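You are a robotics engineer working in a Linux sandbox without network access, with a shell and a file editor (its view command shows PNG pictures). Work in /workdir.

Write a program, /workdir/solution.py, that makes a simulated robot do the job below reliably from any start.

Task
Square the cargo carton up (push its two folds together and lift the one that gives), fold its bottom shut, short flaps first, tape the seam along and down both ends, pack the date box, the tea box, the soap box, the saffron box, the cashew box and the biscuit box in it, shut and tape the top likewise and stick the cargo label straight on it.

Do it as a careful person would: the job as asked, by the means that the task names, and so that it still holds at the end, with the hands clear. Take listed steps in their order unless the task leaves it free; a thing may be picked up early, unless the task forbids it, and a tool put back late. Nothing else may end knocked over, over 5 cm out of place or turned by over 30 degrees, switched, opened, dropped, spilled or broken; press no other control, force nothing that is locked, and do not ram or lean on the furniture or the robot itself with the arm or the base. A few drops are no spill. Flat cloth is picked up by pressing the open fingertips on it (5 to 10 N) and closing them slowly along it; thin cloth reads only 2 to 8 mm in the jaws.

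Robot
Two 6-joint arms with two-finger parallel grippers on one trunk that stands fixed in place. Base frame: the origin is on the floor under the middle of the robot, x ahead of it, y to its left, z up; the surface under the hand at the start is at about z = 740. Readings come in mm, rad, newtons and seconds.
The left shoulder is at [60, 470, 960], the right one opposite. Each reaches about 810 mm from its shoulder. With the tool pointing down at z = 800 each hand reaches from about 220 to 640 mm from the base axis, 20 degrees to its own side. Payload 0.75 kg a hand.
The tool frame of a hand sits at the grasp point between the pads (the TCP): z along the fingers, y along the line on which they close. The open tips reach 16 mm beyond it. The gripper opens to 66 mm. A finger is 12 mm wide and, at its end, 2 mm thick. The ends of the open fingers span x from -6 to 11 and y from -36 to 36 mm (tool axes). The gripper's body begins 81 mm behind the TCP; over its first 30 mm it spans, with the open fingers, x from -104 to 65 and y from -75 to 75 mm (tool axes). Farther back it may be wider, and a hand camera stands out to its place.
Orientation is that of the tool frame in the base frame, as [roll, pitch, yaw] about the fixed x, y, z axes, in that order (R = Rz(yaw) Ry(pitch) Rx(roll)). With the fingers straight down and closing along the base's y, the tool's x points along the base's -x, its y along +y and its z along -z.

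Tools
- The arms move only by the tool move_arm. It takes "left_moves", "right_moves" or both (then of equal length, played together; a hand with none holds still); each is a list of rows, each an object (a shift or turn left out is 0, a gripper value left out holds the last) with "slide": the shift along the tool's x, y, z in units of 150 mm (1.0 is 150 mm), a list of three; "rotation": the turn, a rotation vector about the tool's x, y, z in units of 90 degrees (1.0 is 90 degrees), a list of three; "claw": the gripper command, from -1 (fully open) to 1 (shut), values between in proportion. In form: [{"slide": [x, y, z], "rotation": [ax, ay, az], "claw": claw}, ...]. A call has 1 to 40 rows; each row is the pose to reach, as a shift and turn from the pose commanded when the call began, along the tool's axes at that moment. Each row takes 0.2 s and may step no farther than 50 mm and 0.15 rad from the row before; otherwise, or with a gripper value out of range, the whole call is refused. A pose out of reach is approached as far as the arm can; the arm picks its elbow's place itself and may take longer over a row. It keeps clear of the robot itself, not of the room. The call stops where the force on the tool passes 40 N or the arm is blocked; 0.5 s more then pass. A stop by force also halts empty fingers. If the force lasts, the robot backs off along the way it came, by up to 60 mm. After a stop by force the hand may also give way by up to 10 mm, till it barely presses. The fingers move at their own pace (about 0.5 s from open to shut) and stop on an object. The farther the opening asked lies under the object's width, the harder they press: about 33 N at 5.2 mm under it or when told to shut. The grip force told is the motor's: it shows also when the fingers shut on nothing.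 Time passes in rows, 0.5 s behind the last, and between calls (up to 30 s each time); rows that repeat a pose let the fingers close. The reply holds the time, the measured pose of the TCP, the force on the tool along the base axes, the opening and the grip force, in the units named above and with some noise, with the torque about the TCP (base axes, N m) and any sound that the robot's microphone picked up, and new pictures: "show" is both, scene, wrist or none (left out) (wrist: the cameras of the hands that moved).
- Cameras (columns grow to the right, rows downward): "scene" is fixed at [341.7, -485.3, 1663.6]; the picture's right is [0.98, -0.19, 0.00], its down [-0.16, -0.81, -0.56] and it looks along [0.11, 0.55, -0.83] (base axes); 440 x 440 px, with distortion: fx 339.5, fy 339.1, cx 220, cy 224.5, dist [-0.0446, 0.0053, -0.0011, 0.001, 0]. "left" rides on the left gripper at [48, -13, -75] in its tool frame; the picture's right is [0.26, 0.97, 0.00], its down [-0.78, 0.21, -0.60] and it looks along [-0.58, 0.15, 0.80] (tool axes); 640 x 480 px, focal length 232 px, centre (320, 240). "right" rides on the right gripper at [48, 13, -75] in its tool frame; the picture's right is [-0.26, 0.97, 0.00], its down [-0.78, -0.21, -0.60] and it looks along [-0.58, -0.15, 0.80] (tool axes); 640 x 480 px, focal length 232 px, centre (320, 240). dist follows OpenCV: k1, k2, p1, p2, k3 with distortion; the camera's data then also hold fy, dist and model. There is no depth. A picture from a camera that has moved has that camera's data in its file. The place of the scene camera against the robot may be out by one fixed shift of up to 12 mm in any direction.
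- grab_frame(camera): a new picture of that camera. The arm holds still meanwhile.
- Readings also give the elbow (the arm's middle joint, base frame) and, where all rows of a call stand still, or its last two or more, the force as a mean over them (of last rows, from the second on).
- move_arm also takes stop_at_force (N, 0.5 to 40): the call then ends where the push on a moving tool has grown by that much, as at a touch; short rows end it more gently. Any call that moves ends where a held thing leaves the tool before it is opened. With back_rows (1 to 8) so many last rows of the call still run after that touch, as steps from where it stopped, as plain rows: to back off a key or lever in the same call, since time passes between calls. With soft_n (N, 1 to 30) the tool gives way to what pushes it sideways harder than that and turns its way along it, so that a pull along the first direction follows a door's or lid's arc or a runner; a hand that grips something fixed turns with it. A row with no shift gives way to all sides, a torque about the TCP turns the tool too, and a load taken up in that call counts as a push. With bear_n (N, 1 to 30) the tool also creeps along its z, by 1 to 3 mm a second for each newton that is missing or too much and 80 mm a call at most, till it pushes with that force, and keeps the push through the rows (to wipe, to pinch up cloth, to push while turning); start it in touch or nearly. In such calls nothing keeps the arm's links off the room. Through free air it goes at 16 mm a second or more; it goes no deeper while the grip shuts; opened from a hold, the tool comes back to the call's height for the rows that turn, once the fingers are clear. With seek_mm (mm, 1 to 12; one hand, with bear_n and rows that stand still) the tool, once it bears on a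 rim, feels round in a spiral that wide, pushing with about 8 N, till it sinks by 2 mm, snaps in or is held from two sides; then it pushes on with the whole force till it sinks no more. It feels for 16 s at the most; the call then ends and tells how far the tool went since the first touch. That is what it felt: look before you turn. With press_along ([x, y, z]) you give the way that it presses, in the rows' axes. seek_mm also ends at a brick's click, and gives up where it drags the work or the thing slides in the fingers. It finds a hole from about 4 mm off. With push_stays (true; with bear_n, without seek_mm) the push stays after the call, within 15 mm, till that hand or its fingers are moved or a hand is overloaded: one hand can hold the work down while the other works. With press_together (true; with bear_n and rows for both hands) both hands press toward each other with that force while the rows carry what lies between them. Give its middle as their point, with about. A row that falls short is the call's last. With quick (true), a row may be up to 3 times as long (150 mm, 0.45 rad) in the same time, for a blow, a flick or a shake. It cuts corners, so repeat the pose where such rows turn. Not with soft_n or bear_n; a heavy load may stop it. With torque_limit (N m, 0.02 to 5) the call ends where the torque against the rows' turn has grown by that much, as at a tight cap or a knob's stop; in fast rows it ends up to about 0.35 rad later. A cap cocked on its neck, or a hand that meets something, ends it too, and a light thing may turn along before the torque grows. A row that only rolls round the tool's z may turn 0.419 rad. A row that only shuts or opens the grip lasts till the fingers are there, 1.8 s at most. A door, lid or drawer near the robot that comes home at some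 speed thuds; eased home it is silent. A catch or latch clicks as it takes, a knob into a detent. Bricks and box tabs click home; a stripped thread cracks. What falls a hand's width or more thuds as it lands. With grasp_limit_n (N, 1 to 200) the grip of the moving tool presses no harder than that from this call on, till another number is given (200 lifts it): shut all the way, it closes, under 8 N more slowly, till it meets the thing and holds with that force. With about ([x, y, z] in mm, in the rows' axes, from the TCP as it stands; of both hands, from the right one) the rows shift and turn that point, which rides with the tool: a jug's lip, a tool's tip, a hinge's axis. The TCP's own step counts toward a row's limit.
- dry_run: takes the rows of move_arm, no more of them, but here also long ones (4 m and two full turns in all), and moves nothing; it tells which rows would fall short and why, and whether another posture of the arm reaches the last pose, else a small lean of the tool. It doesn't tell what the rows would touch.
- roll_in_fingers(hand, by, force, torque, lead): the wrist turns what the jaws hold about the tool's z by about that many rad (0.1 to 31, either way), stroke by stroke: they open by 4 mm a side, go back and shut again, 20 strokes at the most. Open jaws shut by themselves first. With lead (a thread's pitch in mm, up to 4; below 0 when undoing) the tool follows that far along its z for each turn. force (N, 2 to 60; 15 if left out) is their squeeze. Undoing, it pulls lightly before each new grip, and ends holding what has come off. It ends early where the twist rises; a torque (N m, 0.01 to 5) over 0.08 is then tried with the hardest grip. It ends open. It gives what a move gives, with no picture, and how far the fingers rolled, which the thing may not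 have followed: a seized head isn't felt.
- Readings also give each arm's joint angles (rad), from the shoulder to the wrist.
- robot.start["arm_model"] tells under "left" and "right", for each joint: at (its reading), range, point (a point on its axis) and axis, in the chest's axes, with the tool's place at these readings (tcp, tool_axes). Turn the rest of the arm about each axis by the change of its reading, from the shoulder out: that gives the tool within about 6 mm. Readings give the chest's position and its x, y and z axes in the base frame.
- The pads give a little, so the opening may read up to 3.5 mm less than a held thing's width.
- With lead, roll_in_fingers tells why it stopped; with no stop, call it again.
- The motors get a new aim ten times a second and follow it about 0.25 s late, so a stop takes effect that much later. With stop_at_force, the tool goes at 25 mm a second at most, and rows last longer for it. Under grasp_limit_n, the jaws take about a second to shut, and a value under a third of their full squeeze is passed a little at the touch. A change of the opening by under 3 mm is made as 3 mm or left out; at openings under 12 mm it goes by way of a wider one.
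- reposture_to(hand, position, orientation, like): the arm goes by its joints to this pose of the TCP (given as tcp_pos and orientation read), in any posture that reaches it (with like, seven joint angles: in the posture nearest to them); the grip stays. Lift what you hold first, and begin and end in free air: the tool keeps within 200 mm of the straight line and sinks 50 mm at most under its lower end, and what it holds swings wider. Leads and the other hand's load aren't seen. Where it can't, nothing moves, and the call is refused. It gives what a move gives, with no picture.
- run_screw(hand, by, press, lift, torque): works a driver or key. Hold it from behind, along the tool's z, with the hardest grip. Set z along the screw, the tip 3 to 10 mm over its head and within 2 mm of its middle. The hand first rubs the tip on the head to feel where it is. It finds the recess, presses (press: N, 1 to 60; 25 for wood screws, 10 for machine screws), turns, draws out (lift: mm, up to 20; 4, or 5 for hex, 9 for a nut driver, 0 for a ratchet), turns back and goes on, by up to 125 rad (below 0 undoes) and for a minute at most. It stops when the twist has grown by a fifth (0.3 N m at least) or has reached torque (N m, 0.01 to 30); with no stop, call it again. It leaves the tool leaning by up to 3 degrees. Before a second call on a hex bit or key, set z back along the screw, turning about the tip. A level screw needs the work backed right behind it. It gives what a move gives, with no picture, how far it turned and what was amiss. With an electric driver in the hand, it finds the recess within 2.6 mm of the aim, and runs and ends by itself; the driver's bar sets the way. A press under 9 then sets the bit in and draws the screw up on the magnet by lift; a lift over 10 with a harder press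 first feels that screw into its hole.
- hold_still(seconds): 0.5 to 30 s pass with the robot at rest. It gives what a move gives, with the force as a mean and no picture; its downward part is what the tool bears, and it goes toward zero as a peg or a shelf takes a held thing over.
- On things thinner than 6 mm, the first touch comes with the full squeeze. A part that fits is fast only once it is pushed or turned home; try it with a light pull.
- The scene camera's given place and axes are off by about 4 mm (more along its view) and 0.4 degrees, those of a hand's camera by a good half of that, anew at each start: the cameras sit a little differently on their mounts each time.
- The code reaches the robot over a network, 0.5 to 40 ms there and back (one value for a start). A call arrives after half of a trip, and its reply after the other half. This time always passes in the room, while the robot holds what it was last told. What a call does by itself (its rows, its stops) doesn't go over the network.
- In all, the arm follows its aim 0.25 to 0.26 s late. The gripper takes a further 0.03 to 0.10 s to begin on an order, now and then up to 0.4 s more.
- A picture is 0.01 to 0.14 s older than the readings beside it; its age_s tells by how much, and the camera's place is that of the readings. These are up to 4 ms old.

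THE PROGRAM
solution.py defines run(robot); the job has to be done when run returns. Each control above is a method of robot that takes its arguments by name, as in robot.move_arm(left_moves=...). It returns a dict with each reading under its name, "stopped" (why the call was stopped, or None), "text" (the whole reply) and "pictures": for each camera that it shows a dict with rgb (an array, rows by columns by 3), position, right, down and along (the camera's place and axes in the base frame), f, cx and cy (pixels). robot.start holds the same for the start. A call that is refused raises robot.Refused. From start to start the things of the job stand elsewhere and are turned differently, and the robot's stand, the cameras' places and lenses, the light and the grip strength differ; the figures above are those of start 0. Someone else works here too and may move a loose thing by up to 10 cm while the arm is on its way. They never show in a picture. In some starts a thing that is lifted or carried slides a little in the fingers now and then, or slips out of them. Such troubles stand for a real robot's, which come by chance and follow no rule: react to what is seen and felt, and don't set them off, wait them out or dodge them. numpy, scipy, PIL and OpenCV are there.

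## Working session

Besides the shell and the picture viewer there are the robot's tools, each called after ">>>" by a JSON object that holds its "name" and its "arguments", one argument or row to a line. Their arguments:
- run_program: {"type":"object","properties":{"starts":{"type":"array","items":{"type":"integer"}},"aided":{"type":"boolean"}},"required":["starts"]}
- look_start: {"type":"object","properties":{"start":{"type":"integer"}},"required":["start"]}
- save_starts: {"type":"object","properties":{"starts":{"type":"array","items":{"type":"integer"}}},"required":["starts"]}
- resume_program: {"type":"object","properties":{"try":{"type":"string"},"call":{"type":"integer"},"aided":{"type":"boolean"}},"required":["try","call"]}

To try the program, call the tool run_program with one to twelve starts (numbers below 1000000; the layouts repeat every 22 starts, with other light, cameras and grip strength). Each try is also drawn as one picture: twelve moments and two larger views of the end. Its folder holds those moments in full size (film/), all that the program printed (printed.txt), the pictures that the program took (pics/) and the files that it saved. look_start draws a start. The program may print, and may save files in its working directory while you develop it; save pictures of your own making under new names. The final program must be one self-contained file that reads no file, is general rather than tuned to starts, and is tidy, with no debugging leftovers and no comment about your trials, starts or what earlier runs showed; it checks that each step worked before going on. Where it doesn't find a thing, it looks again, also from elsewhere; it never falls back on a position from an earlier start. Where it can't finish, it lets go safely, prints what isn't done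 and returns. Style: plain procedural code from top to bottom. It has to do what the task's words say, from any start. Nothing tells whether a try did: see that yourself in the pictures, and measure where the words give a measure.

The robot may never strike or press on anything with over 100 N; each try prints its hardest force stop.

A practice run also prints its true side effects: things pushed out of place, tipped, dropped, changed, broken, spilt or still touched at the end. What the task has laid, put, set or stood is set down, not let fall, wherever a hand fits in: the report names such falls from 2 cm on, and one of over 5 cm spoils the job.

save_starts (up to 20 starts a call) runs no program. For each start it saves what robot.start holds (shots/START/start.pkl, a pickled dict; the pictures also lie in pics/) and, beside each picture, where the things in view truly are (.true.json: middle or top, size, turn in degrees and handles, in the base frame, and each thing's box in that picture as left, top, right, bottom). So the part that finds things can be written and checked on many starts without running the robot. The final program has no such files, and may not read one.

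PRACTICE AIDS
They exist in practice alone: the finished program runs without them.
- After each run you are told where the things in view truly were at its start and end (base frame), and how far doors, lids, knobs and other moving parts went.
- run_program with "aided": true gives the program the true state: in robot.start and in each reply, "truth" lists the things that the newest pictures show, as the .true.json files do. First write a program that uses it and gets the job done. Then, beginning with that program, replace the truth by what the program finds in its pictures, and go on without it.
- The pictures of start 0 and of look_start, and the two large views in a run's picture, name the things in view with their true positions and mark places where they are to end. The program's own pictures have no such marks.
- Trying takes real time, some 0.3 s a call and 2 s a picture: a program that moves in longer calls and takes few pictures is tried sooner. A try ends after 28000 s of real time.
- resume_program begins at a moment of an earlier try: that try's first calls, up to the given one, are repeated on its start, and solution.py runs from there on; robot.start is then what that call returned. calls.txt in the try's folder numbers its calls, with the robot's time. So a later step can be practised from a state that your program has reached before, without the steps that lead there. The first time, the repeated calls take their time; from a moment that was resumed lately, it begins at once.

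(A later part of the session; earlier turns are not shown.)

```bash
cd /workdir; cat src/p2.py; cat /tmp/t1.py /tmp/a.py
```

```text
# ---------------------------------------------------------------- pictures

# hue, its tolerance, least and most saturation, from the logarithms of red / green and green / blue
COLOURS = {'table': (147, 28, 0.1, 0.4), 'card': (61, 19, 0.19, 0.64), 'tape': (61, 13, 0.6, 1.4), 'brown': (58, 20, 0.19, 1.4),
           'red': (8, 14, 0.5, 9), 'date': (42, 12, 0.33, 1.1), 'tea': (140, 18, 0.45, 9), 'soap': (-17, 15, 0.2, 0.7),
           'saffron': (8, 14, 0.5, 9), 'cashew': (82, 10, 0.6, 9), 'biscuit': (-132, 20, 0.38, 9)}


def ramp(x, zero, one):
    return np.clip((x - zero) / (one - zero), 0, 1)


def view_of(name, picture):
    """A picture with its camera's data and its hue and saturation, freed of the cast that the table shows."""
    soft = cv2.GaussianBlur(picture['rgb'].astype(np.float32), (0, 0), 0.7) + 6
    rg, gb, light = np.log(soft[..., 0] / soft[..., 1]), np.log(soft[..., 1] / soft[..., 2]), soft.max(2) - 6
    table = (rg < -0.08) & (rg > -0.4) & (gb > -0.05) & (gb < 0.3) & (light > 60)
    if table.sum() > 6000:
        CAST[name] = (np.median(rg[table]) + 0.2, np.median(gb[table]) - 0.13)
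        light = light * 130 / np.clip(np.percentile(light[table], 75), 90, 190)
    rg, gb = rg - CAST[name][0], gb - CAST[name][1]
    return {'name': name, 'soft': soft, 'light': light, 'hue': np.degrees(np.arctan2(gb, rg)), 'sat': np.hypot(rg, gb),
            'eye': np.array(picture['position'], float), 'axes': np.column_stack([picture['right'], picture['down'], picture['along']]),
            'focus': np.array([picture['f'], picture.get('fy', picture['f'])]), 'centre': np.array([picture['cx'], picture['cy']]) - 0.5,
            'lens': np.array(picture.get('dist', np.zeros(5)), float), 'q': joints(name) if name in HANDS else None}


def shoot(*names):
    return [view_of(name, LINK['robot'].grab_frame(camera=name)['pictures'][name]) for name in names]


def colour(view, name):
    """How much each pixel is of a colour, from 0 to 1."""
    if name not in view:
        sat, light = view['sat'], view['light']
        if name == 'white':
            view[name] = ramp(sat, 0.15, 0.09) * ramp(light, 95, 135)
        elif name == 'dark':
            view[name] = ramp(sat, 0.2, 0.13) * ramp(light, 105, 85)
        else:
            hue, tolerance, least, most = COLOURS[name]
            view[name] = (ramp(np.abs(wrap(view['hue'] - hue)), tolerance + 4, tolerance - 4) * ramp(light, 15, 30)
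                          * ramp(sat, 0.85 * least, 1.15 * least) * ramp(sat, 1.1 * most, 0.9 * most))
    return view[name]


def paint(view, names):
    return np.minimum(sum(colour(view, name) for name in names), 1).astype(np.float32)


def camera(view, cal=None):
    """The true place and axes of a view's camera."""
    offsets = (cal or CAL)[view['name']]
    eye, axes = view['eye'], view['axes']
    if view['name'] in HANDS:
        eye, axes = corrected(view['name'], view['q'], eye, axes, offsets)
    return eye + axes @ offsets[-6:-3], axes @ turn(offsets[-3:])


def project(view, points, cam=None):
    eye, axes = cam or camera(view)
    c = (points - eye) @ axes
    depth = np.maximum(c[..., 2], 1e-3)
    x, y = c[..., 0] / depth, c[..., 1] / depth
    k1, k2, p1, p2, k3 = view['lens']
    r = np.minimum(x * x + y * y, 2.0)
    grow = 1 + r * (k1 + r * (k2 + r * k3))
    if k1:
        x, y = x * grow + 2 * p1 * x * y + p2 * (r + 2 * x * x), y * grow + p1 * (r + 2 * y * y) + 2 * p2 * x * y
    return np.where(c[..., 2:] > 15, np.stack([x, y], -1) * view['focus'] + view['centre'], -1e4)


def sample(image, pixels):
    """The image at these pixels, zero outside it."""
    flat = np.clip(pixels, -1e4, 1e4).astype(np.float32).reshape(-1, 2)
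    padded = np.vstack([flat, np.zeros((256 - len(flat) % 256, 2), np.float32)]).reshape(-1, 256, 2)
    values = cv2.remap(image.astype(np.float32, copy=False), padded[..., 0], padded[..., 1], cv2.INTER_LINEAR)
    return values.reshape((-1,) + image.shape[2:])[:len(flat)].reshape(pixels.shape[:-1] + image.shape[2:])


def look(hand, eye, target):
    """Take the hand's camera to eye, or near it, aim it just past the fingers at target and take a picture."""
    mount, past_fingers = (48, 13 * MIRROR[hand], -75), frame((-0.12, 0, 1), (1, 0, 0))
    for nearer, higher in ((0, 0), (0, 40), (50, 0), (50, 60), (110, 60), (110, 130)):
        spot = eye + nearer * unit(SHOULDER[hand] - eye) + higher * UP
        poses = [at(spot, frame(target - spot, (1, 0.01, 0)) @ rz(roll) @ past_fingers.T, mount) for roll in range(0, 360, 15)]
        for (cost, run), pose in sorted(((best_run(hand, [pose]), pose) for pose in poses), key=lambda x: x[0][0]):
            if run is not None and strain(run) == 0 and room_for(hand, run[0], 66) > 22:
                travel(hand, pose, gap=None if len(ARM[hand]['held']) else 66)
                return shoot(hand)
    return []


# ---------------------------------------------------------------- fitting models to pictures

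def on_blocks(blocks, marks, shift=0):
    """The points of marks: rows of block number, place in the block, way along its edge, way outwards."""
    c, R, half = (np.array(x)[marks[:, 0].astype(int)] for x in zip(*blocks))
    return c + np.einsum('nij,nj->ni', R, marks[:, 1:4] * half + shift)


def covered(blocks, eye, points, within=np.inf):
    """Whether a block lies on the ray from eye through each point, within so many times the point's distance."""
    hit = np.zeros(len(points), bool)
    for c, R, half in blocks:
        start, way = (eye - c) @ R, (points - eye) @ R + 1e-9
        a, b = (-half - start) / way, (half - start) / way
        enter, leave = np.minimum(a, b).max(1), np.maximum(a, b).min(1)
        hit |= (enter < leave) & (enter > 0) & (enter < within)
    return hit


def outline(blocks, eye, spacing):
    """Marks on the outline of the blocks as seen from eye."""
    marks = []
    for number, (c, R, half) in enumerate(blocks):
        seen_from = (eye - c) @ R
        for k in np.flatnonzero(half >= 4):
            i, j = (k + 1) % 3, (k + 2) % 3
            for si, sj in ((1, 1), (1, -1), (-1, 1), (-1, -1)):
                if (si * seen_from[i] > half[i]) != (sj * seen_from[j] > half[j]):
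                    n = max(2, int(2 * half[k] / spacing))
                    edge = np.zeros((n, 10))
                    edge[:, [0, 1 + i, 1 + j, 4 + k, 7 + i, 7 + j]] = number, si, sj, 1, si, sj
                    edge[:, 1 + k] = (2 * np.arange(n) + 1) / n - 1
                    marks.append(edge)
    marks = np.vstack(marks)
    return marks[~covered(blocks, eye, on_blocks(blocks, marks, marks[:, 7:] * 2.5))]


def outline_pixels(view, cam, blocks, spacing):
    """The outline's marks, their pixels and the outward directions there."""
    marks = outline(blocks, cam[0], spacing)
    pixels, along, out = (project(view, on_blocks(blocks, marks, shift), cam) for shift in (0, marks[:, 4:7], marks[:, 7:]))
    normals = (along - pixels)[:, ::-1] * [1, -1]
    normals *= np.sign(((out - pixels) * normals).sum(1))[:, None] / (np.linalg.norm(normals, axis=1, keepdims=True) + 1e-9)
    return marks, pixels, normals


def find_edges(view, cam, blocks, masks, reach, spacing):
    """For each mark of the outline, the nearest change from the inside to the outside colour within reach."""
    marks, pixels, normals = outline_pixels(view, cam, blocks, spacing)
    offsets = np.arange(-reach - 5, reach + 5.1)
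    inner, outer = (sample(mask, pixels[:, None] + offsets[:, None] * normals[:, None]) for mask in masks)
    n = len(offsets) - 10
    score = np.minimum(sum(inner[:, k:k + n] for k in (1, 2, 3)), sum(outer[:, k:k + n] for k in (7, 8, 9))) / 3
    best = np.argmax(score - 0.15 * np.abs(offsets[5:-5]) / reach, 1)
    found = score[np.arange(len(best)), best] > 0.7
    marks, normals, pixels = marks[found], normals[found], (pixels + normals * offsets[5 + best][:, None])[found]
    fine = np.arange(-4.5, 4.6, 0.5)
    shades = sample(view['soft'], pixels[:, None] + fine[:, None] * normals[:, None])
    change = np.maximum(np.einsum('nkc,nc->nk', np.diff(shades, axis=1), shades[:, -3:].mean(1) - shades[:, :3].mean(1)), 0) ** 3
    return marks, normals, pixels + normals * ((change @ (fine[1:] - 0.25)) / (change.sum(1) + 1e-9))[:, None]


def fit(views, model, guess, doubt, masks, reaches, spacing=8.0, cameras=None):
    """The values near guess for which the blocks of model(values) have the outline that the views show."""
    guess, doubt = np.array(guess, float), np.array(doubt, float)
    fixed = [camera(view) for view in views]
    cameras = cameras or (lambda values: fixed)
    sides = [masks(view) for view in views]
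    change = np.zeros(len(guess))
    for reach in reaches:
        values = guess + change * doubt
        edges = [find_edges(view, cam, model(values), side, reach, spacing) for view, cam, side in zip(views, cameras(values), sides)]

        def misses(trial):
            blocks = model(guess + trial * doubt)
            miss = np.concatenate([((project(view, on_blocks(blocks, marks), cam) - pixels) * normals).sum(1)
                                   for view, cam, (marks, normals, pixels) in zip(views, cameras(guess + trial * doubt), edges)])
            return np.r_[np.sign(miss) * np.sqrt(np.log1p((miss / (0.15 * reach + 0.3)) ** 2)) / 2, trial]

        change = least_squares(misses, change, max_nfev=12).x
    return guess + change * doubt


def agreement(views, blocks, masks, spacing=8.0):
    """The share of the outline that the views bear out, of all that they show of it."""
    right = wrong = 0
    for view in views:
        inside, outside = masks(view)
        marks, pixels, normals = outline_pixels(view, camera(view), blocks, spacing)
        inner, outer = pixels - 3.5 * normals, pixels + 3.5 * normals
        right += np.minimum(sample(inside, inner), sample(outside, outer)).sum()
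        wrong += np.maximum(sample(outside, inner), sample(inside, outer)).sum()
    return right / (right + wrong + 4)


def search(views, blocks, shade, headings, centre=(520, 0), radius=(380, 760)):
    """The place (x, y, heading) on the table at which the blocks lie most on, and least beside, the shade."""
    extent = max(norm(c[:2]) + norm((np.abs(R) @ half)[:2]) for c, R, half in blocks)
    cell = 4.0 if extent < 120 else 7.0
    low = min(c[2] - np.abs(R[2]) @ half for c, R, half in blocks)
    high = max(c[2] + np.abs(R[2]) @ half for c, R, half in blocks)
    margin = math.ceil((extent + 20) / cell)

    def grid(middle, cells, z):
        x, y = np.meshgrid(*(m + cell * np.arange(-n, n + 1) for m, n in zip(middle, cells)), indexing='ij')
        return np.stack([x, y, np.full_like(x, z)], -1)

    heights = np.linspace(low + 1, high - 1, 1 + min(3, int((high - low) / 15)))[::-1]
    cells = [int(r / cell) + margin for r in radius]
    plans = []
    for z in heights:
        pixels = [project(view, grid(centre, cells, TABLE + z)) for view in views]
        seen = sum(sample(1 - 0.9 * colour(view, 'dark'), p) for view, p in zip(views, pixels))
        plans.append((sum(sample(shade(view), p) for view, p in zip(views, pixels)) / (seen + 0.3)).astype(np.float32))
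    best = (-np.inf, None)
    for angle in headings:
        away = np.array([distances(grid((0, 0), (margin, margin), z).reshape(-1, 3) @ rz(angle), blocks) for z in heights])
        on, beside = away < cell / 2, (away > cell) & (away < 20)
        kernels = (on / on.sum() - 0.5 * beside / beside.sum()).reshape(-1, 2 * margin + 1, 2 * margin + 1).astype(np.float32)
        score = sum(cv2.filter2D(plan, -1, kernel) for plan, kernel in zip(plans, kernels))[margin:-margin, margin:-margin]
        spot = np.unravel_index(np.argmax(score), score.shape)
        if score[spot] > best[0]:
            best = (score[spot], np.r_[centre + cell * (np.array(spot) + margin - cells), angle])
    return best[1]


# ---------------------------------------------------------------- the things

BOXES = {'date': (100, 55, 36), 'tea': (90, 52, 40), 'soap': (85, 52, 30),
         'saffron': (60, 45, 22), 'cashew': (85, 50, 38), 'biscuit': (95, 48, 35)}
LABEL_HEIGHT = 75.0
LABEL = [block((0, 0, LABEL_HEIGHT), np.eye(3), (57, 38, 0.2))]
FEEDER = [block((24, 0, 37), np.eye(3), (62, 60, 38))]
LEAFLET = [block((66, 0, 133), ry(26.5), (0.5, 210, 148))]
HUB, ROLLER = np.array([125, 26.4, 0]), np.array([230.4, -35, 0])  # from the middle of the gun's handle
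HANDLE = [block((0, 0, 0), np.eye(3), (65, 9.5, 15.5))]
ROLL = [block(HUB, rz(a), (53.5, 7, 25)) for a in range(0, 180, 15)]
NOSE = [block((205, -22, 0), rz(-25), (38, 16, 29))]
GUN_HEIGHT = 29.0
LYING = np.array([[0.0, 0, -1], [1, 0, 0], [0, -1, 0]])  # the carton's axes while its bottom faces the robot
FLAT_SKEW = 88.0


def side_of(skew, k):
    """Side k of the carton in its own frame: middle, outward way, half length and half height."""
    s = 1 if k < 2 else -1
    if k % 2:
        out, middle = np.array([0.0, s, 0]), s * 85 * np.array([sin(skew), cos(skew), 0])
    else:
        out, middle = s * np.array([cos(skew), -sin(skew), 0]), np.array([s * 120.0, 0, 0])
    return middle + 1.75 * out, out, (85, 120)[k % 2], (46.8, 50.8)[k % 2]


def carton_blocks(middle, axes, skew, upper=(0, 0, 0, 0), lower=(0, 0, 0, 0)):
    """Walls and flaps; a flap is at 0 degrees in line with its wall and at 90 when shut."""
    blocks = []
    for k in range(4):
        wall, out, length, height = side_of(skew, k)
        along = np.array([-out[1], out[0], 0])
        blocks.append(block(middle + axes @ wall, axes @ np.column_stack([out, along, UP]), (1.75, length, height)))
        for s, angle in ((1, upper[k]), (-1, lower[k])):
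            way, face = s * cos(angle) * UP - sin(angle) * out, s * sin(angle) * UP + cos(angle) * out
            flap = wall + s * height * UP + 43 * way + 1.75 * (face - out)
            blocks.append(block(middle + axes @ flap, axes @ np.column_stack([s * face, along, way]), (1.75, length - 2, 43)))
    return blocks


def lying(x, y, angle, skew):
    """Middle, axes and skew of the carton when it lies on the long wall whose middle is at x, y."""
    axes = rz(angle) @ LYING
    return np.array([x, y, TABLE + 1.75]) - axes @ side_of(skew, 1)[0], axes, skew


def box_blocks(size):
    return [block((0, 0, size[2] / 2), np.eye(3), np.array(size) / 2)]


def gun_blocks(parts):
    return [(c + GUN_HEIGHT * UP, R, half) for c, R, half in parts]


def on_table(view):
    """Masks for the inside and outside of anything coloured that stands on the table."""
    return 1 - paint(view, ('table', 'dark')), colour(view, 'table')


def card_on_table(view):
    return colour(view, 'brown'), colour(view, 'table')


def card_in_room(view):
    return colour(view, 'brown'), paint(view, ('table', 'white'))


def gun_on_table(view):
    return paint(view, ('red', 'tape')), colour(view, 'table')


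def white_on_rest(view):
    return colour(view, 'white'), 1 - colour(view, 'white')


def white_on_table(view):
    return colour(view, 'white'), colour(view, 'table')


def find(views, blocks, colours, masks, headings, near=None):
    """Place of a thing and how well the views bear it out: looked for at near first, then all over the table."""
    def shade(view):
        return paint(view, colours) - masks(view)[1]

    best = (0.0, None)
    for area in ((near[:2], (24, 24)), (near[:2], (130, 130)), ()) if near is not None else ((),):
        place = search(views, blocks, shade, headings, *area)
        place = fit(views, lambda values: placed(blocks, values), place, (10, 10, 10), masks, (10, 5, 3), 5.0)
        best = max(best, (agreement(views, placed(blocks, place), masks, 5.0), place), key=lambda x: x[0])
        if best[0] > 0.75:
            break
    return best


import pickle,glob,json,time,sys
exec(open('/workdir/src/p1.py').read()); exec(open('/workdir/src/p2.py').read())
np.set_printoptions(precision=1,suppress=True,linewidth=200)
def oldcal(c):
    for h in HANDS: CAL[h]=np.r_[np.degrees(c[h][:6]),c[h][6:9],np.degrees(c[h][9:])]
    CAL['scene']=np.r_[c['scene'][:3],np.degrees(c['scene'][3:])]
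def oldviews(L,ns=None,tag=None):
    V=[]
    for e in L:
        if (ns is None or e['n'] in ns) and (tag is None or e['tag']==tag):
            LINK['reply']=e
            for n,p in e['cams'].items(): V.append(view_of(n,p)); V[-1]['n']=e['n']
    return V
exec(open('/tmp/t1.py').read())
for s in (0,3,9,18):
    L=pickle.load(open('/workdir/runs/072_start%d/log.pkl'%s,'rb')); oldcal(L[-1]['cal']); T={}
    for e in L[:27]: T.update({t['name']:t for t in e.get('truth',[])})
    V=oldviews(L,tag='cal'); Lv=[v for v in V if v['name']!='right']; Rv=[v for v in V if v['name']!='left']
    def rep(n,r,tn,off=0,per=180):
        t=T.get(tn); print(s,n,'%.2f'%r[0],r[1],t and np.r_[r[1][:2]-t['centre'][:2],wrap(r[1][2]-t['yaw']-off,per)],'%.1fs'%(time.time()-t0))
    for n,sz in BOXES.items(): t0=time.time(); rep(n,find(Lv,box_blocks(sz),(n,),on_table,range(0,180,10)),n+' box')
    t0=time.time(); rep('label',find(Rv,LABEL,('white',),white_on_rest,range(-60,61,10)),'cargo label',90)
    t0=time.time(); rep('gun',find(Rv,gun_blocks(HANDLE+ROLL),('red','tape'),gun_on_table,range(0,360,10)),'red tape gun'); print(T.get('red tape gun',{}).get('handles'))
    t0=time.time(); rep('leaf',find(V,LEAFLET,('white',),white_on_table,range(-40,41,5)),'leaflet')
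```

```bash
cd /workdir/dev; cat steps.py gun.py; grep -n "def on_flap" -A14 world.py
```

```text
def lean(a, b, roll=0.):
    """Tool whose top leans a degrees to the carton's +x and b degrees to its +y; at roll 0 the tool's x runs along the carton's."""
    z = rx(-math.radians(b)) @ ry(math.radians(a)) @ -UP
    return BOX['R'] @ rx(-math.radians(b)) @ ry(math.radians(a)) @ np.diag([1., -1, -1]) @ rz(math.radians(roll))
def local(x, y, z): return BOX['c'] + BOX['R'] @ [x, y, 52.5 + z]
def truth_box(end='bottom'):
    T = {}
    for e in LOG[-4:] + [S['last']]: T.update({t['name'][13:]: t for t in e.get('truth', []) if t['name'].startswith('cargo carton')})
    w = [n for n in T if n.endswith('wall')][0]; th = T[w]['now'] if 'back' not in w else 180 - T[w]['now']
    sk = math.radians(90 - th) * (1 if end == 'bottom' else -1); ins = T.get('inside'); ref = T.get('') or T.get('back wall')
    a = math.radians((T.get('') or ins)['yaw']); a += math.pi * round(wrap(math.atan2(BOX['R'][1, 0], BOX['R'][0, 0]) - a) / math.pi); B = rz(a)
    o = np.array(ref['centre']) - [7, -4, 0]; k = 1 if (o - BOX['c']) @ B[:, 1] > 0 else 3
    BOX.update(c=o - B @ side_of(sk, k)[0], R=B, sk=sk); ROOM['carton'] = carton_blocks(BOX['c'], B, sk, np.radians(BOX.get('up', [0, 0, 0, 0])))
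    print('carton', BOX['c'], '%.1f %.1f' % (math.degrees(a), math.degrees(sk)))
def see():
    grab('scene', 'f'); end = 'bottom' if BOX['c'][2] > 830 else 'top'
    if 'DRY' in globals(): ROOM['carton'] = carton_blocks(BOX['c'], BOX['R'], 0, np.radians(BOX.get('up', [0, 0, 0, 0])))
    else: truth_box(end)
def fold_gap(th): return float(np.interp(th, [45, 85], [36, 0]))
def near_tip(th, F=0., off=0.):
    P, o = on_flap(0, th, np.interp(th, [50, 90], [60, 54]), 0, off)
    return at(P, rz(-BOX['sk']) @ lean(np.interp(th, [0, 70], [30, 45]), -10, np.interp(th, [40, 95], [90, 10])), [2, -fold_gap(th) / 2, 16], -F * o)
def far_tip(th, F=0., off=0.):
    P, o = on_flap(2, th, np.interp(th, [50, 90], [60, 44]), np.interp(th, [40, 90], [0, -8]), off)
    return at(P, rz(-BOX['sk']) @ lean(np.interp(th, [0, 50, 90], [-20, -30, -40]), 20, np.interp(th, [35, 85], [-90, 0])), [2, -fold_gap(th) / 2, 16], -F * o)
def straddle(x, y, z, lam, w, F=0., side=0.): return at(local(x, y, z), lean(42, lam, 180), [2, w / 2, 16], BOX['R'] @ [0, side, -F])
def right_long(ps, F=0., off=0., side=0.):
    P, o = on_flap(1, ps, np.interp(ps, [0, 30, 90], [66, 60, 52]), 30, off)
    return at(P, lean(-8, np.interp(ps, [0, 90], [34, 30])), [2, 34, 16], -F * o + side * BOX['R'][:, 1])
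def left_long(ps, F=0., off=0.):
    P, o = on_flap(3, ps, np.interp(ps, [0, 30, 90], [66, 62, 58]), 25, off)
    return at(P, lean(15, -32), [2, 0, 16], -F * o)
def wait(t):
    S['last'] = S['robot'].hold_still(seconds=t); note(S['last'])
def close_flaps():
    for h, (p, R, F) in (('left', near_tip(0, off=15)), ('right', far_tip(0, off=15))): travel(h, p + [0, 0, 42], R, g=36)
    trim('left', 'right', n=1)
    both([{'left': near_tip(0, 0, 15), 'right': far_tip(0, 0, 15)}], step=12)
    trim('left', 'right', n=1, show='both', tag='f'); status(); sk = BOX['sk']
    both([{'left': near_tip(0, 0, 3), 'right': far_tip(0, 0, 3)}], step=8)
    for ths in (range(0, 15, 2), range(16, 31, 3), range(32, 61, 4), range(64, 101, 4)):
        path = {h: [] for h in HANDS}
        for th in ths:
            BOX['sk'] = sk * np.interp(th, [4, 28], [1, 0]); path['left'].append(near_tip(th, min(th / 2, 8))); path['right'].append(far_tip(th, min(th / 2, 8)))
        play(path, {h: [fold_gap(th) for th in ths] for h in HANDS}, show='both', tag='f'); status('%d' % th)
def close_long():
    p, R, F = S['aim']['left']
    play({'left': poly('left', [(p + [0, 0, 25], R), (local(115, 0, 100), R)], 12)}, {'left': 44}); BOX['up'] = [50, 0, 95, 0]; see()
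    travel('left', *straddle(140, -64, 75, 0, 44))
    line('left', *straddle(135, -64, 70, 0, 44)); trim('left', n=1, show='both', tag='f'); status('over')
    play({'left': poly('left', [straddle(96, -64, 40, 0, 44), straddle(90, -66, 15, 0, 44, 8), straddle(88, -68, -10, 0, 44, 10)], 6)}, show='both', tag='f'); status('down')
    for lams in (range(0, 25, 4), range(28, 51, 4)):
        ws = [np.interp(l, [0, 20, 48], [36, 20, 10]) for l in lams]
        play({'left': [straddle(88, np.interp(l, [0, 20], [-71, -80]), np.interp(l, [20, 48], [-10, -7]), l, w, 11) for l, w in zip(lams, ws)]}, {'left': ws}, show='both', tag='f'); status('%d' % lams[-1])
    p, R, F = S['aim']['right']; q = right_long(0, off=15)
    play({'right': poly('right', [(p + BOX['R'] @ [0, 10, 15], R), (local(-75, 30, 70), R), (local(-45, 70, 125), lean(-12, 25)), (q[0] + [0, 0, 55], q[1])], 15)}); BOX['up'] = [90, 0, 90, 42]; see()
    line('right', *right_long(0, off=15), g=66, step=12); trim('right', n=1, show='both', tag='f'); status('at')
    line('right', *right_long(0, 0, 3))
    for pss in (range(0, 37, 3), range(39, 61, 3), range(63, 91, 3)):
        Fs = [np.interp(ps, [0, 14, 78, 90], [0, 9, 11, 22]) for ps in pss]; lams = [np.interp(ps, [36, 60], [48, 22]) for ps in pss]; ws = [np.interp(ps, [40, 70], [10, 16]) for ps in pss]
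        play({'right': [right_long(ps, F) for ps, F in zip(pss, Fs)], 'left': [straddle(88, -80, -7, l, w, np.interp(ps, [50, 80], [11, 3]), F * math.cos(math.radians(ps))) for ps, F, l, w in zip(pss, Fs, lams, ws)]}, {'left': ws}, show='both', tag='f'); status('%d' % pss[-1])
    close_rest()
def close_rest():
    p, R, F = S['aim']['left']
    for d in (12, 50, 100): line('left', p - R[:, 2] * d + BOX['R'] @ [0, -min(d / 4, 4), 0], R, g=34, step=10, show='both', tag='f'); status('out')
    BOX['up'] = [90, 90, 90, 22]; see(); travel('left', *left_long(22, off=20), g=0); trim('left', n=1); line('left', *left_long(22, off=3))
    for pss in (range(22, 55, 4), range(58, 91, 4)):
        Fs = [np.interp(ps, [22, 34, 78, 90], [0, 9, 10, 16]) for ps in pss]
        play({'left': [left_long(ps, F) for ps, F in zip(pss, Fs)], 'right': [right_long(90, 22, 0, -F * math.cos(math.radians(ps))) for ps, F in zip(pss, Fs)]}, show='both', tag='f'); status('%d' % pss[-1])
    wait(15)
    both([{'left': left_long(ps, 3), 'right': right_long(ps, 3)} for ps in (85, 70, 55)] + [{'left': left_long(45, 0, 40), 'right': right_long(45, 0, 40)}], step=10, show='both', tag='f'); status('free')
def gun_grasp(H, yaw):
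    G = rz(yaw); return np.array(H, float) + G @ [35, 0, -2], G @ tilted(0, 42, 180)
def pick_gun(H, yaw):
    p, R = gun_grasp(H, yaw)
    travel('right', p - R[:, 2] * 40 + [0, 0, 50], R, g=44); line('right', p - R[:, 2] * 20 + [0, 0, 22]); trim('right', n=1); line('right', p + [0, 0, 4], step=8); trim('right', n=1, show='both', tag='g'); status('at gun')
    grip('right', 0, 4); Rg = tilted(0, 54.4, 180)
    GUN.update(R=Rg.T, p=np.array([-25., 0, -31]) + Rg.T @ np.array([230.4, -35, 0])); LOAD['right'] = (Rg.T @ np.array([75., 10, 0]), 4.)
    line('right', p + [0, 0, 24], step=5); line('right', p + [0, 0, 180], step=12, show='both', tag='g'); gun_balls()
def hold_both(z, F=0.): return at(local(88, 0, z), lean(35, 0, 180), [4, 0, 16], [0, 0, -F])
def side_press(z, F=0.): return at(local(10, -58, z), lean(15, -32), [2, 0, 16], [0, 0, -F])
def roller():
    p, R = pose('right'); return BOX['R'].T @ (p + R @ GUN['p'] - BOX['c']) - [0, 0, 52.5]
def tape():
    travel('left', *hold_both(75), g=66); trim('left', n=1); status()
    travel('right', *gp(-165, 25, 78)); gst('far')
    play({'left': poly('left', [hold_both(42), hold_both(34, 14), hold_both(0, 20), hold_both(0, 24)], 6)}, show='both', tag='g'); status('held')
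    play({'right': poly('right', [gp(-160, -50, 80), gp(-150, -52, 80)], 8)}, free=0.6); gst()
    gm((-135.5, -52, 80), (-135.5, -52, 80, 8), cam=False); x = roller()[0]
    gm((x, -52, 80, 8), (x, -5, 78, 8), cam=False)
    gm((x, 2, 78, 8), (x, 12, 78, 4), (x + 3, 22, 78, 0), (x + 26, 22, 78), step=4, cam=False)
    gm((x + 27, 14, 78), (x + 27, 14, 78, 0, -9), cam=False); z = roller()[2]; assert z > 7
    gm((x + 35, z, 78, 3, -9), (15, z, 80, 3, -9), cam=False)
    p, R, F = S['aim']['left']; play({'left': poly('left', [hold_both(3), hold_both(20), (local(150, -60, 70), R)], 10)})
    BOX['up'] = [90] * 4; see(); travel('left', *at(local(-10, -130, 60), lean(15, -32), [2, 0, 16]), g=0); status()
    gm((102, z, 76, 3, -9), cam=False); gm((104, z - 2, 38, 2, -8), cam=False); z = roller()[2]
    play({'left': poly('left', [side_press(30), side_press(0), side_press(0, 20)], 10)}, show='both', tag='g'); status('side')
    gm((114, z + 2, 38, 4, -7), step=3, cam=False)
    gm((118, 14, 38, 4, 0), (140, 12, 39, 3, 0), step=4, cam=False)
    gm((141, -6, 39, 2, 0), step=4, cam=False); assert roller()[2] < -3
    gm((135.5, -8, 38, 0, 0), (135.5, -8, 38, -9, 0), step=3, cam=False); x = roller()[0]; assert x > 120
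    gm((x, -30, 38, -9, -1), step=4, cam=False); gm((x, -52, 38, -9, -1), step=4, cam=False)
    for p in ((x + 2, -52, 48, -5), (x + 14, -60, 54, -2), (x + 20, -68, 58, -2), (x + 22, -74, 62, -2), (x + 24, -76, 70, -2), (x + 40, -74, 70)): gm(*[p], cam=False)
    gm((175, -20, 75), cam=False)
    play({'left': poly('left', [side_press(2), side_press(30), (local(20, -130, 70), lean(15, -32))], 10)})
    travel('right', *gp(-100, 120, 75, 0, 0, 250)); gst('away')
    peek('left', local(235, -60, 70), local(100, 0, -10)); travel('left', [350, 400, 1050], tilted(0, 0)); grab('scene', 'g')
def put_gun(H, yaw):
    p, R = gun_grasp(H, yaw)
    travel('right', p + [0, 0, 120], R); line('right', p + [0, 0, 45], step=12, show='both', tag='g'); gst(); LOAD.pop('right'); HELD.pop('right')
    line('right', p + [0, 0, 4], step=5, show='both', tag='g'); gst(); grip('right', 44, 4)
    play({'right': poly('right', [(p - R[:, 2] * 20 + [0, 0, 25], R), (p - R[:, 2] * 40 + [0, 0, 90], R)], 10)}, show='both', tag='g'); gst()
def vee(h, c, u, al, pitch, F=0., back=0.):
    z0 = u * SIDE[h]; R = rotvec(-u * math.radians(al)) @ rotvec(np.cross(UP, z0) * math.radians(pitch)) @ frame(z0, UP * SIDE[h]) @ rz(math.radians(-12 * (h == 'left')))
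    return at(c - z0 * (123 + back), R, [2, 0, 16], F * z0)
def flip(c1, t1):
    t0 = math.degrees(math.atan2(BOX['R'][1, 0], BOX['R'][0, 0])); c0 = BOX['c'] * [1, 1, 0]; b0 = {'left': 15, 'right': 45}; F = 9; c1 = np.r_[c1, 0]
    def both_at(z, al, b, F=0., back=0.):
        k = al / 180; u = rz(math.radians((t0 - 29) * (1 - k) + (t1 + 29) * k))[:, 0]
        return {h: vee(h, c0 + (c1 - c0) * k + z * UP, u, al, b[h], F, back) for h in HANDS}
    for h in HANDS: travel(h, *both_at(880, 0, b0, 0, 65)[h], g=66, near=np.radians([0, 0, 0, 0, -50, 0]) if h == 'left' else None)
    both([both_at(844, 0, b0, 0, 45)], free=0.7); both([both_at(844, 0, b0, 0, 12)], step=10, free=0.5); status('near')
    both([both_at(844, 0, b0), both_at(844, 0, b0, F)], step=3, show='scene', tag='v'); status('held')
    def pit(al): k = math.cos(math.radians(al)); return {'left': 0, 'right': (45 if k > 0 else 25) * k * abs(k)}
    both([both_at(870, 0, b0, F)], step=5)
    both([both_at(932, 0, pit(0), F)], step=8)
    both([both_at(932, al, pit(al), F) for al in range(5, 181, 5)], show='scene', tag='v'); status('over')
    b1 = {'left': -38, 'right': -35}
    both([both_at(890, 180, {'left': -10, 'right': -35}, F), both_at(845, 180, b1, F)], step=8, show='scene', tag='v'); status('low')
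    both([both_at(824, 180, b1, F)], step=4, show='scene', tag='v'); status('down')
    both([both_at(826, 180, b1), both_at(828, 180, b1, 0, 15), both_at(860, 180, b1, 0, 60)], step=6, show='scene', tag='v'); status('free')
    BOX.update(c=c1 + 792 * UP, R=rz(math.radians(t1)), up=[0] * 4)
SIZES = {'date': (100, 55, 36), 'tea': (90, 52, 40), 'soap': (85, 52, 30), 'saffron': (60, 45, 22), 'cashew': (85, 50, 38), 'biscuit': (95, 48, 35)}
SLOTS = {'date': (56, 1, 30, 18, 0, 0, -10), 'tea': (54, -1, 30, 18, 0, 0, -8), 'soap': (-48, 1, 28, 17, 0, 27, 8), 'saffron': (-48, -1, 28, 17, 0, 27, 8), 'cashew': (-48, 1, 34, 20, 30, 27, 8), 'biscuit': (-50, -1, 34, 20, 22, 27, 10)}
FLIP = np.diag([1., -1, -1])
def box_block(n, c, yaw): return (np.array([c[0], c[1], TABLE + SIZES[n][2] / 2]), rz(yaw), np.array(SIZES[n]) / 2)
def box_grasp(n, c, yaw, lam, e, be=0.):
    L, W, H = SIZES[n]; B = rz(yaw)
    return np.array([c[0], c[1], TABLE + H - (3 if H > 25 else -1)]) + B[:, 0] * e, B @ rx(math.radians(be)) @ ry(math.radians(lam)) @ FLIP
def pack(n, c, yaw):
    x, s, y, be, base, lam, e = SLOTS[n]; L, W, H = SIZES[n]; ROOM.pop(n); best = None
    for a in (yaw, yaw + math.pi):
        for b in (0, 5, -5, 10, -10, 15, -15, 20, -20):
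            p, R = box_grasp(n, c, a, lam, e, b); q = ik('left', p, R)
            if q is None or ik('left', p + 70 * UP, R) is None or np.linalg.norm(chain('left', q)[1] - SHOULDER['left']) > 596 or abs(q[4]) < 0.3: continue
            cost = abs(b) + 3 * abs(q[5]) + max(0, 12 - clearance('left', q, 66, ('table',))) * 2
            if best is None or cost < best[0]: best = (cost, p, R, q, b)
    cost, p, R, q, b = best; print(n, 'grasp', cost, b, np.degrees(q))
    travel('left', p + 70 * UP, R, g=66, near=q); line('left', p + 28 * UP, free=0.6, show='both', tag='p'); line('left', p, step=8, show='both', tag='p'); status('at ' + n)
    grip('left', 0, 3, grasp_limit_n=12); status('grip'); print(S['last']['left_finger_force'])
    line('left', p + 20 * UP, step=6); line('left', p + 90 * UP, show='both', tag='p'); status('up'); d = 3 if H > 25 else -1
    HELD['left'] = np.array([np.r_[(ry(math.radians(lam)) @ FLIP).T @ [u - e, 0, d - H / 2], 32] for u in (-L / 2 + 20, 0, L / 2 - 20)])
    R = BOX['R'] @ rx(s * math.radians(be)) @ ry(math.radians(lam)) @ FLIP; r = math.radians(be)
    z = 747.5 + base + (H - d) * math.cos(r) + W / 2 * math.sin(r)
    def spot(y, z, k=1.): return BOX['c'] * [1, 1, 0] + BOX['R'] @ [x + e, s * y, z], BOX['R'] @ rx(s * k * r) @ ry(math.radians(lam)) @ FLIP
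    travel('left', *spot(0, 995, 0)); line('left', *spot(5, 960, 0.2), free=0.6, show='both', tag='p'); status('over')
    play({'left': poly('left', [spot(y + 8, 900), spot(y + 8, 868), spot(y - 6, 848), spot(y - 6, z + 22)], 10)}, show='both', tag='p'); status('in')
    play({'left': poly('left', [spot(y, z + 12), spot(y, z)], 4)}, show='both', tag='p'); status('down'); print(truth(n + ' box'))
    grip('left', min(66, W + 14), 4); HELD.pop('left')
    play({'left': poly('left', [spot(y - 1, z + 25), spot(y, 880), spot(0, 965, 0)], 15)}, show='both', tag='p'); status('out'); print(truth(n + ' box'))
def shift(c1, t1, diag):
    t0 = math.degrees(math.atan2(BOX['R'][1, 0], BOX['R'][0, 0])); c0 = BOX['c'] * [1, 1, 0]; c1 = np.r_[c1, 0]; b = {'left': 30, 'right': 54}
    def both_at(k, z, F=0., back=0.):
        u = rz(math.radians(t0 + (t1 - t0) * k + diag * 29))[:, 0]; out = {}
        for h in HANDS:
            z0 = u * SIDE[h]; R = rotvec(np.cross(UP, z0) * math.radians(b[h])) @ frame(z0, -UP)
            out[h] = at(c0 + (c1 - c0) * k + z * UP - z0 * (123 + back), R, [2, 0, 16], F * z0)
        return out
    for h in HANDS: travel(h, *both_at(0, 860, 0, 65)[h], g=66, near=branch(h, [both_at(0, 860, 0, 65)[h]] + [both_at(k / 10, 820)[h] for k in range(11)]))
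    both([both_at(0, 820, 0, 45)], free=0.7); both([both_at(0, 820, 0, 12)], step=10, free=0.5); status('near')
    both([both_at(0, 820), both_at(0, 820, 8)], step=3, show='both', tag='v'); status('held')
    both([both_at(k / 20, 820, 8) for k in range(1, 21)], show='both', tag='v'); status('moved')
    both([both_at(1, 820), both_at(1, 822, 0, 15), both_at(1, 865, 0, 60)], step=6, show='scene', tag='v'); status('free')
    BOX.update(c=c1 + 792 * UP, R=rz(math.radians(t1)))
def gs(tag=''):
    g=truth('red tape gun'); r=S['last']
    ex=[t for t in r.get('truth',[]) if 'tape' in t['name'] and 'gun' not in t['name']]
    ro=pose('right')[0]+pose('right')[1]@GUN['p'] if GUN else 0
    print(S['n'],tag,'roller',np.round(ro),'d',(pose('right')[0]-S['aim']['right'][0]).round(1),'F',force('right'),'gap',gap('right'),g and (g['centre'],g['yaw'],g['tilt'],g['handles']),ex)
def gun_pose(P,az,phi,F=(0,0,0)):
    t=rz(math.radians(az))[:,0]; z=np.array([0,0,1.]); f=math.radians(phi)
    h=math.cos(f)*t+math.sin(f)*z; u=-math.sin(f)*t+math.cos(f)*z
    G=np.column_stack([-h,u,np.cross(-h,u)]); R=G@GUN['R'].T
    return at(P,R,GUN['p'],F)
def gun_balls(): HELD['right']=np.array([np.r_[GUN['p']+GUN['R']@(np.array(x[:3])-[230.4,-35,0]),x[3]] for x in ((230,-35,0,28),(200,-10,0,35),(125,26,0,60),(40,0,0,20),(-50,0,0,20))])
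def lane(s,phi,F,off=0,y=0):
    """s: along the tape; 0 = far top edge, negative down the far wall; corners take 19 mm"""
    c,B=BOX['c'],BOX['R']; az=math.degrees(math.atan2(B[1,0],B[0,0])); L=247; q=19
    if s<0: P,a=[-123.5,y,52.5+s],-90
    elif s<q: P,a=[-123.5,y,52.5],-90+90*s/q
    elif s<q+L: P,a=[-123.5+s-q,y,52.5],0
    elif s<2*q+L: P,a=[123.5,y,52.5],90*(s-q-L)/q
    else: P,a=[123.5,y,52.5-(s-2*q-L)],90
    n=B@[math.sin(math.radians(a)),0,math.cos(math.radians(a))]
    return gun_pose(c+B@P+(12+off)*n,az,phi,-F*n)
def names(): return sorted(set(t['name'] for t in S['last'].get('truth',[]) if not t['name'].endswith(('flap','wall','box'))))
def gp(x,z,phi,fx=0,fz=0,y=0):
    c,B=BOX['c'],BOX['R']; return gun_pose(c+B@[x,y,52.5+z],math.degrees(math.atan2(B[1,0],B[0,0])),phi,B@[fx,0,fz])
def gst(tag=''):
    p,R=pose('right'); c,B=BOX['c'],BOX['R']; ro=B.T@(p+R@GUN['p']-c)-[0,0,52.5]; G=B.T@R@GUN['R']; g=truth('red tape gun'); k=truth('cargo carton'); t=''
    if g:
        gx=unit(np.array(g['centre'])-g['handles'][0]); t='handle %s'%(B.T@(np.array(g['handles'][0])-(p+R@(GUN['p']-GUN['R']@[230.4,-35,0])))).round()
    print(S['n'],tag,'roller',ro.round(),'phi %.0f lean %.0f'%(math.degrees(math.atan2(-G[2,0],-G[0,0])),math.degrees(-G[1,0])),'F',(B.T@force('right')).round(),'gap',gap('right'),t,k and (k['centre'],k['yaw'],k['tilt']),' '.join(''.join(w[0] for w in t['name'].split()[2:]) + '%.0f' % t['now'] for t in S['last'].get('truth', []) if 'flap' in t['name']))
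def gm(*pts,step=6,tag='g',cam=True):
    play({'right':poly('right',[gp(*p) for p in pts],step)},show='scene',tag=tag); gst(str(pts[-1]))
    if cam: grab('left',tag)
def peek(h,eye,target,tag='g'):
    best=None
    for roll in range(-180,180,15):
        p,R=aim_cam(h,eye,target,roll); q=ik(h,p,R,S['q'][h])
        if q is None or abs(q[4])<0.3 or np.abs(q[3:]).max()>2.9: continue
        cl=clearance(h,q)
        if cl<12: continue
        s=np.abs((q-S['q'][h])*WEIGHT).sum()
        if best is None or s<best[0]: best=(s,p,R)
    if best is None: print('no peek',eye); return
    travel(h,*best[1:]); return grab(h,tag)
84:def on_flap(k, phi, r, along=0., off=0.):
85-    m, n, w, hz = side_of(BOX['sk'], k); a = math.radians(phi); d = math.cos(a) * UP - math.sin(a) * n; o = math.sin(a) * UP + math.cos(a) * n
86-    return BOX['c'] + BOX['R'] @ (m + hz * UP + r * d + (1.75 + off) * o + along * np.array([k % 2, 1 - k % 2, 0])), BOX['R'] @ o
87-def follow(h, q, poses):
88-    out = []
89-    for x in poses:
90-        q1 = ik(h, x[0], x[1], q)
91-        if q1 is None or np.abs(q1 - q).max() > 0.9: return None
92-        out.append(q1); q = q1
93-    return np.array(out)
94-def branch(h, poses):
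95-    """the posture at the first pose from which the arm can follow all of them"""
96-    runs = [r for r in (follow(h, q, poses) for q in ik_all(h, *poses[0][:2])) if r is not None]
97-    return min(runs, key=lambda r: np.abs((r[0] - S['q'][h]) * WEIGHT).sum() + 20 * max(0, np.abs(r[:, 3:]).max() - 2.8) + (r[0][4] * S['q'][h][4] < 0))[0]
```

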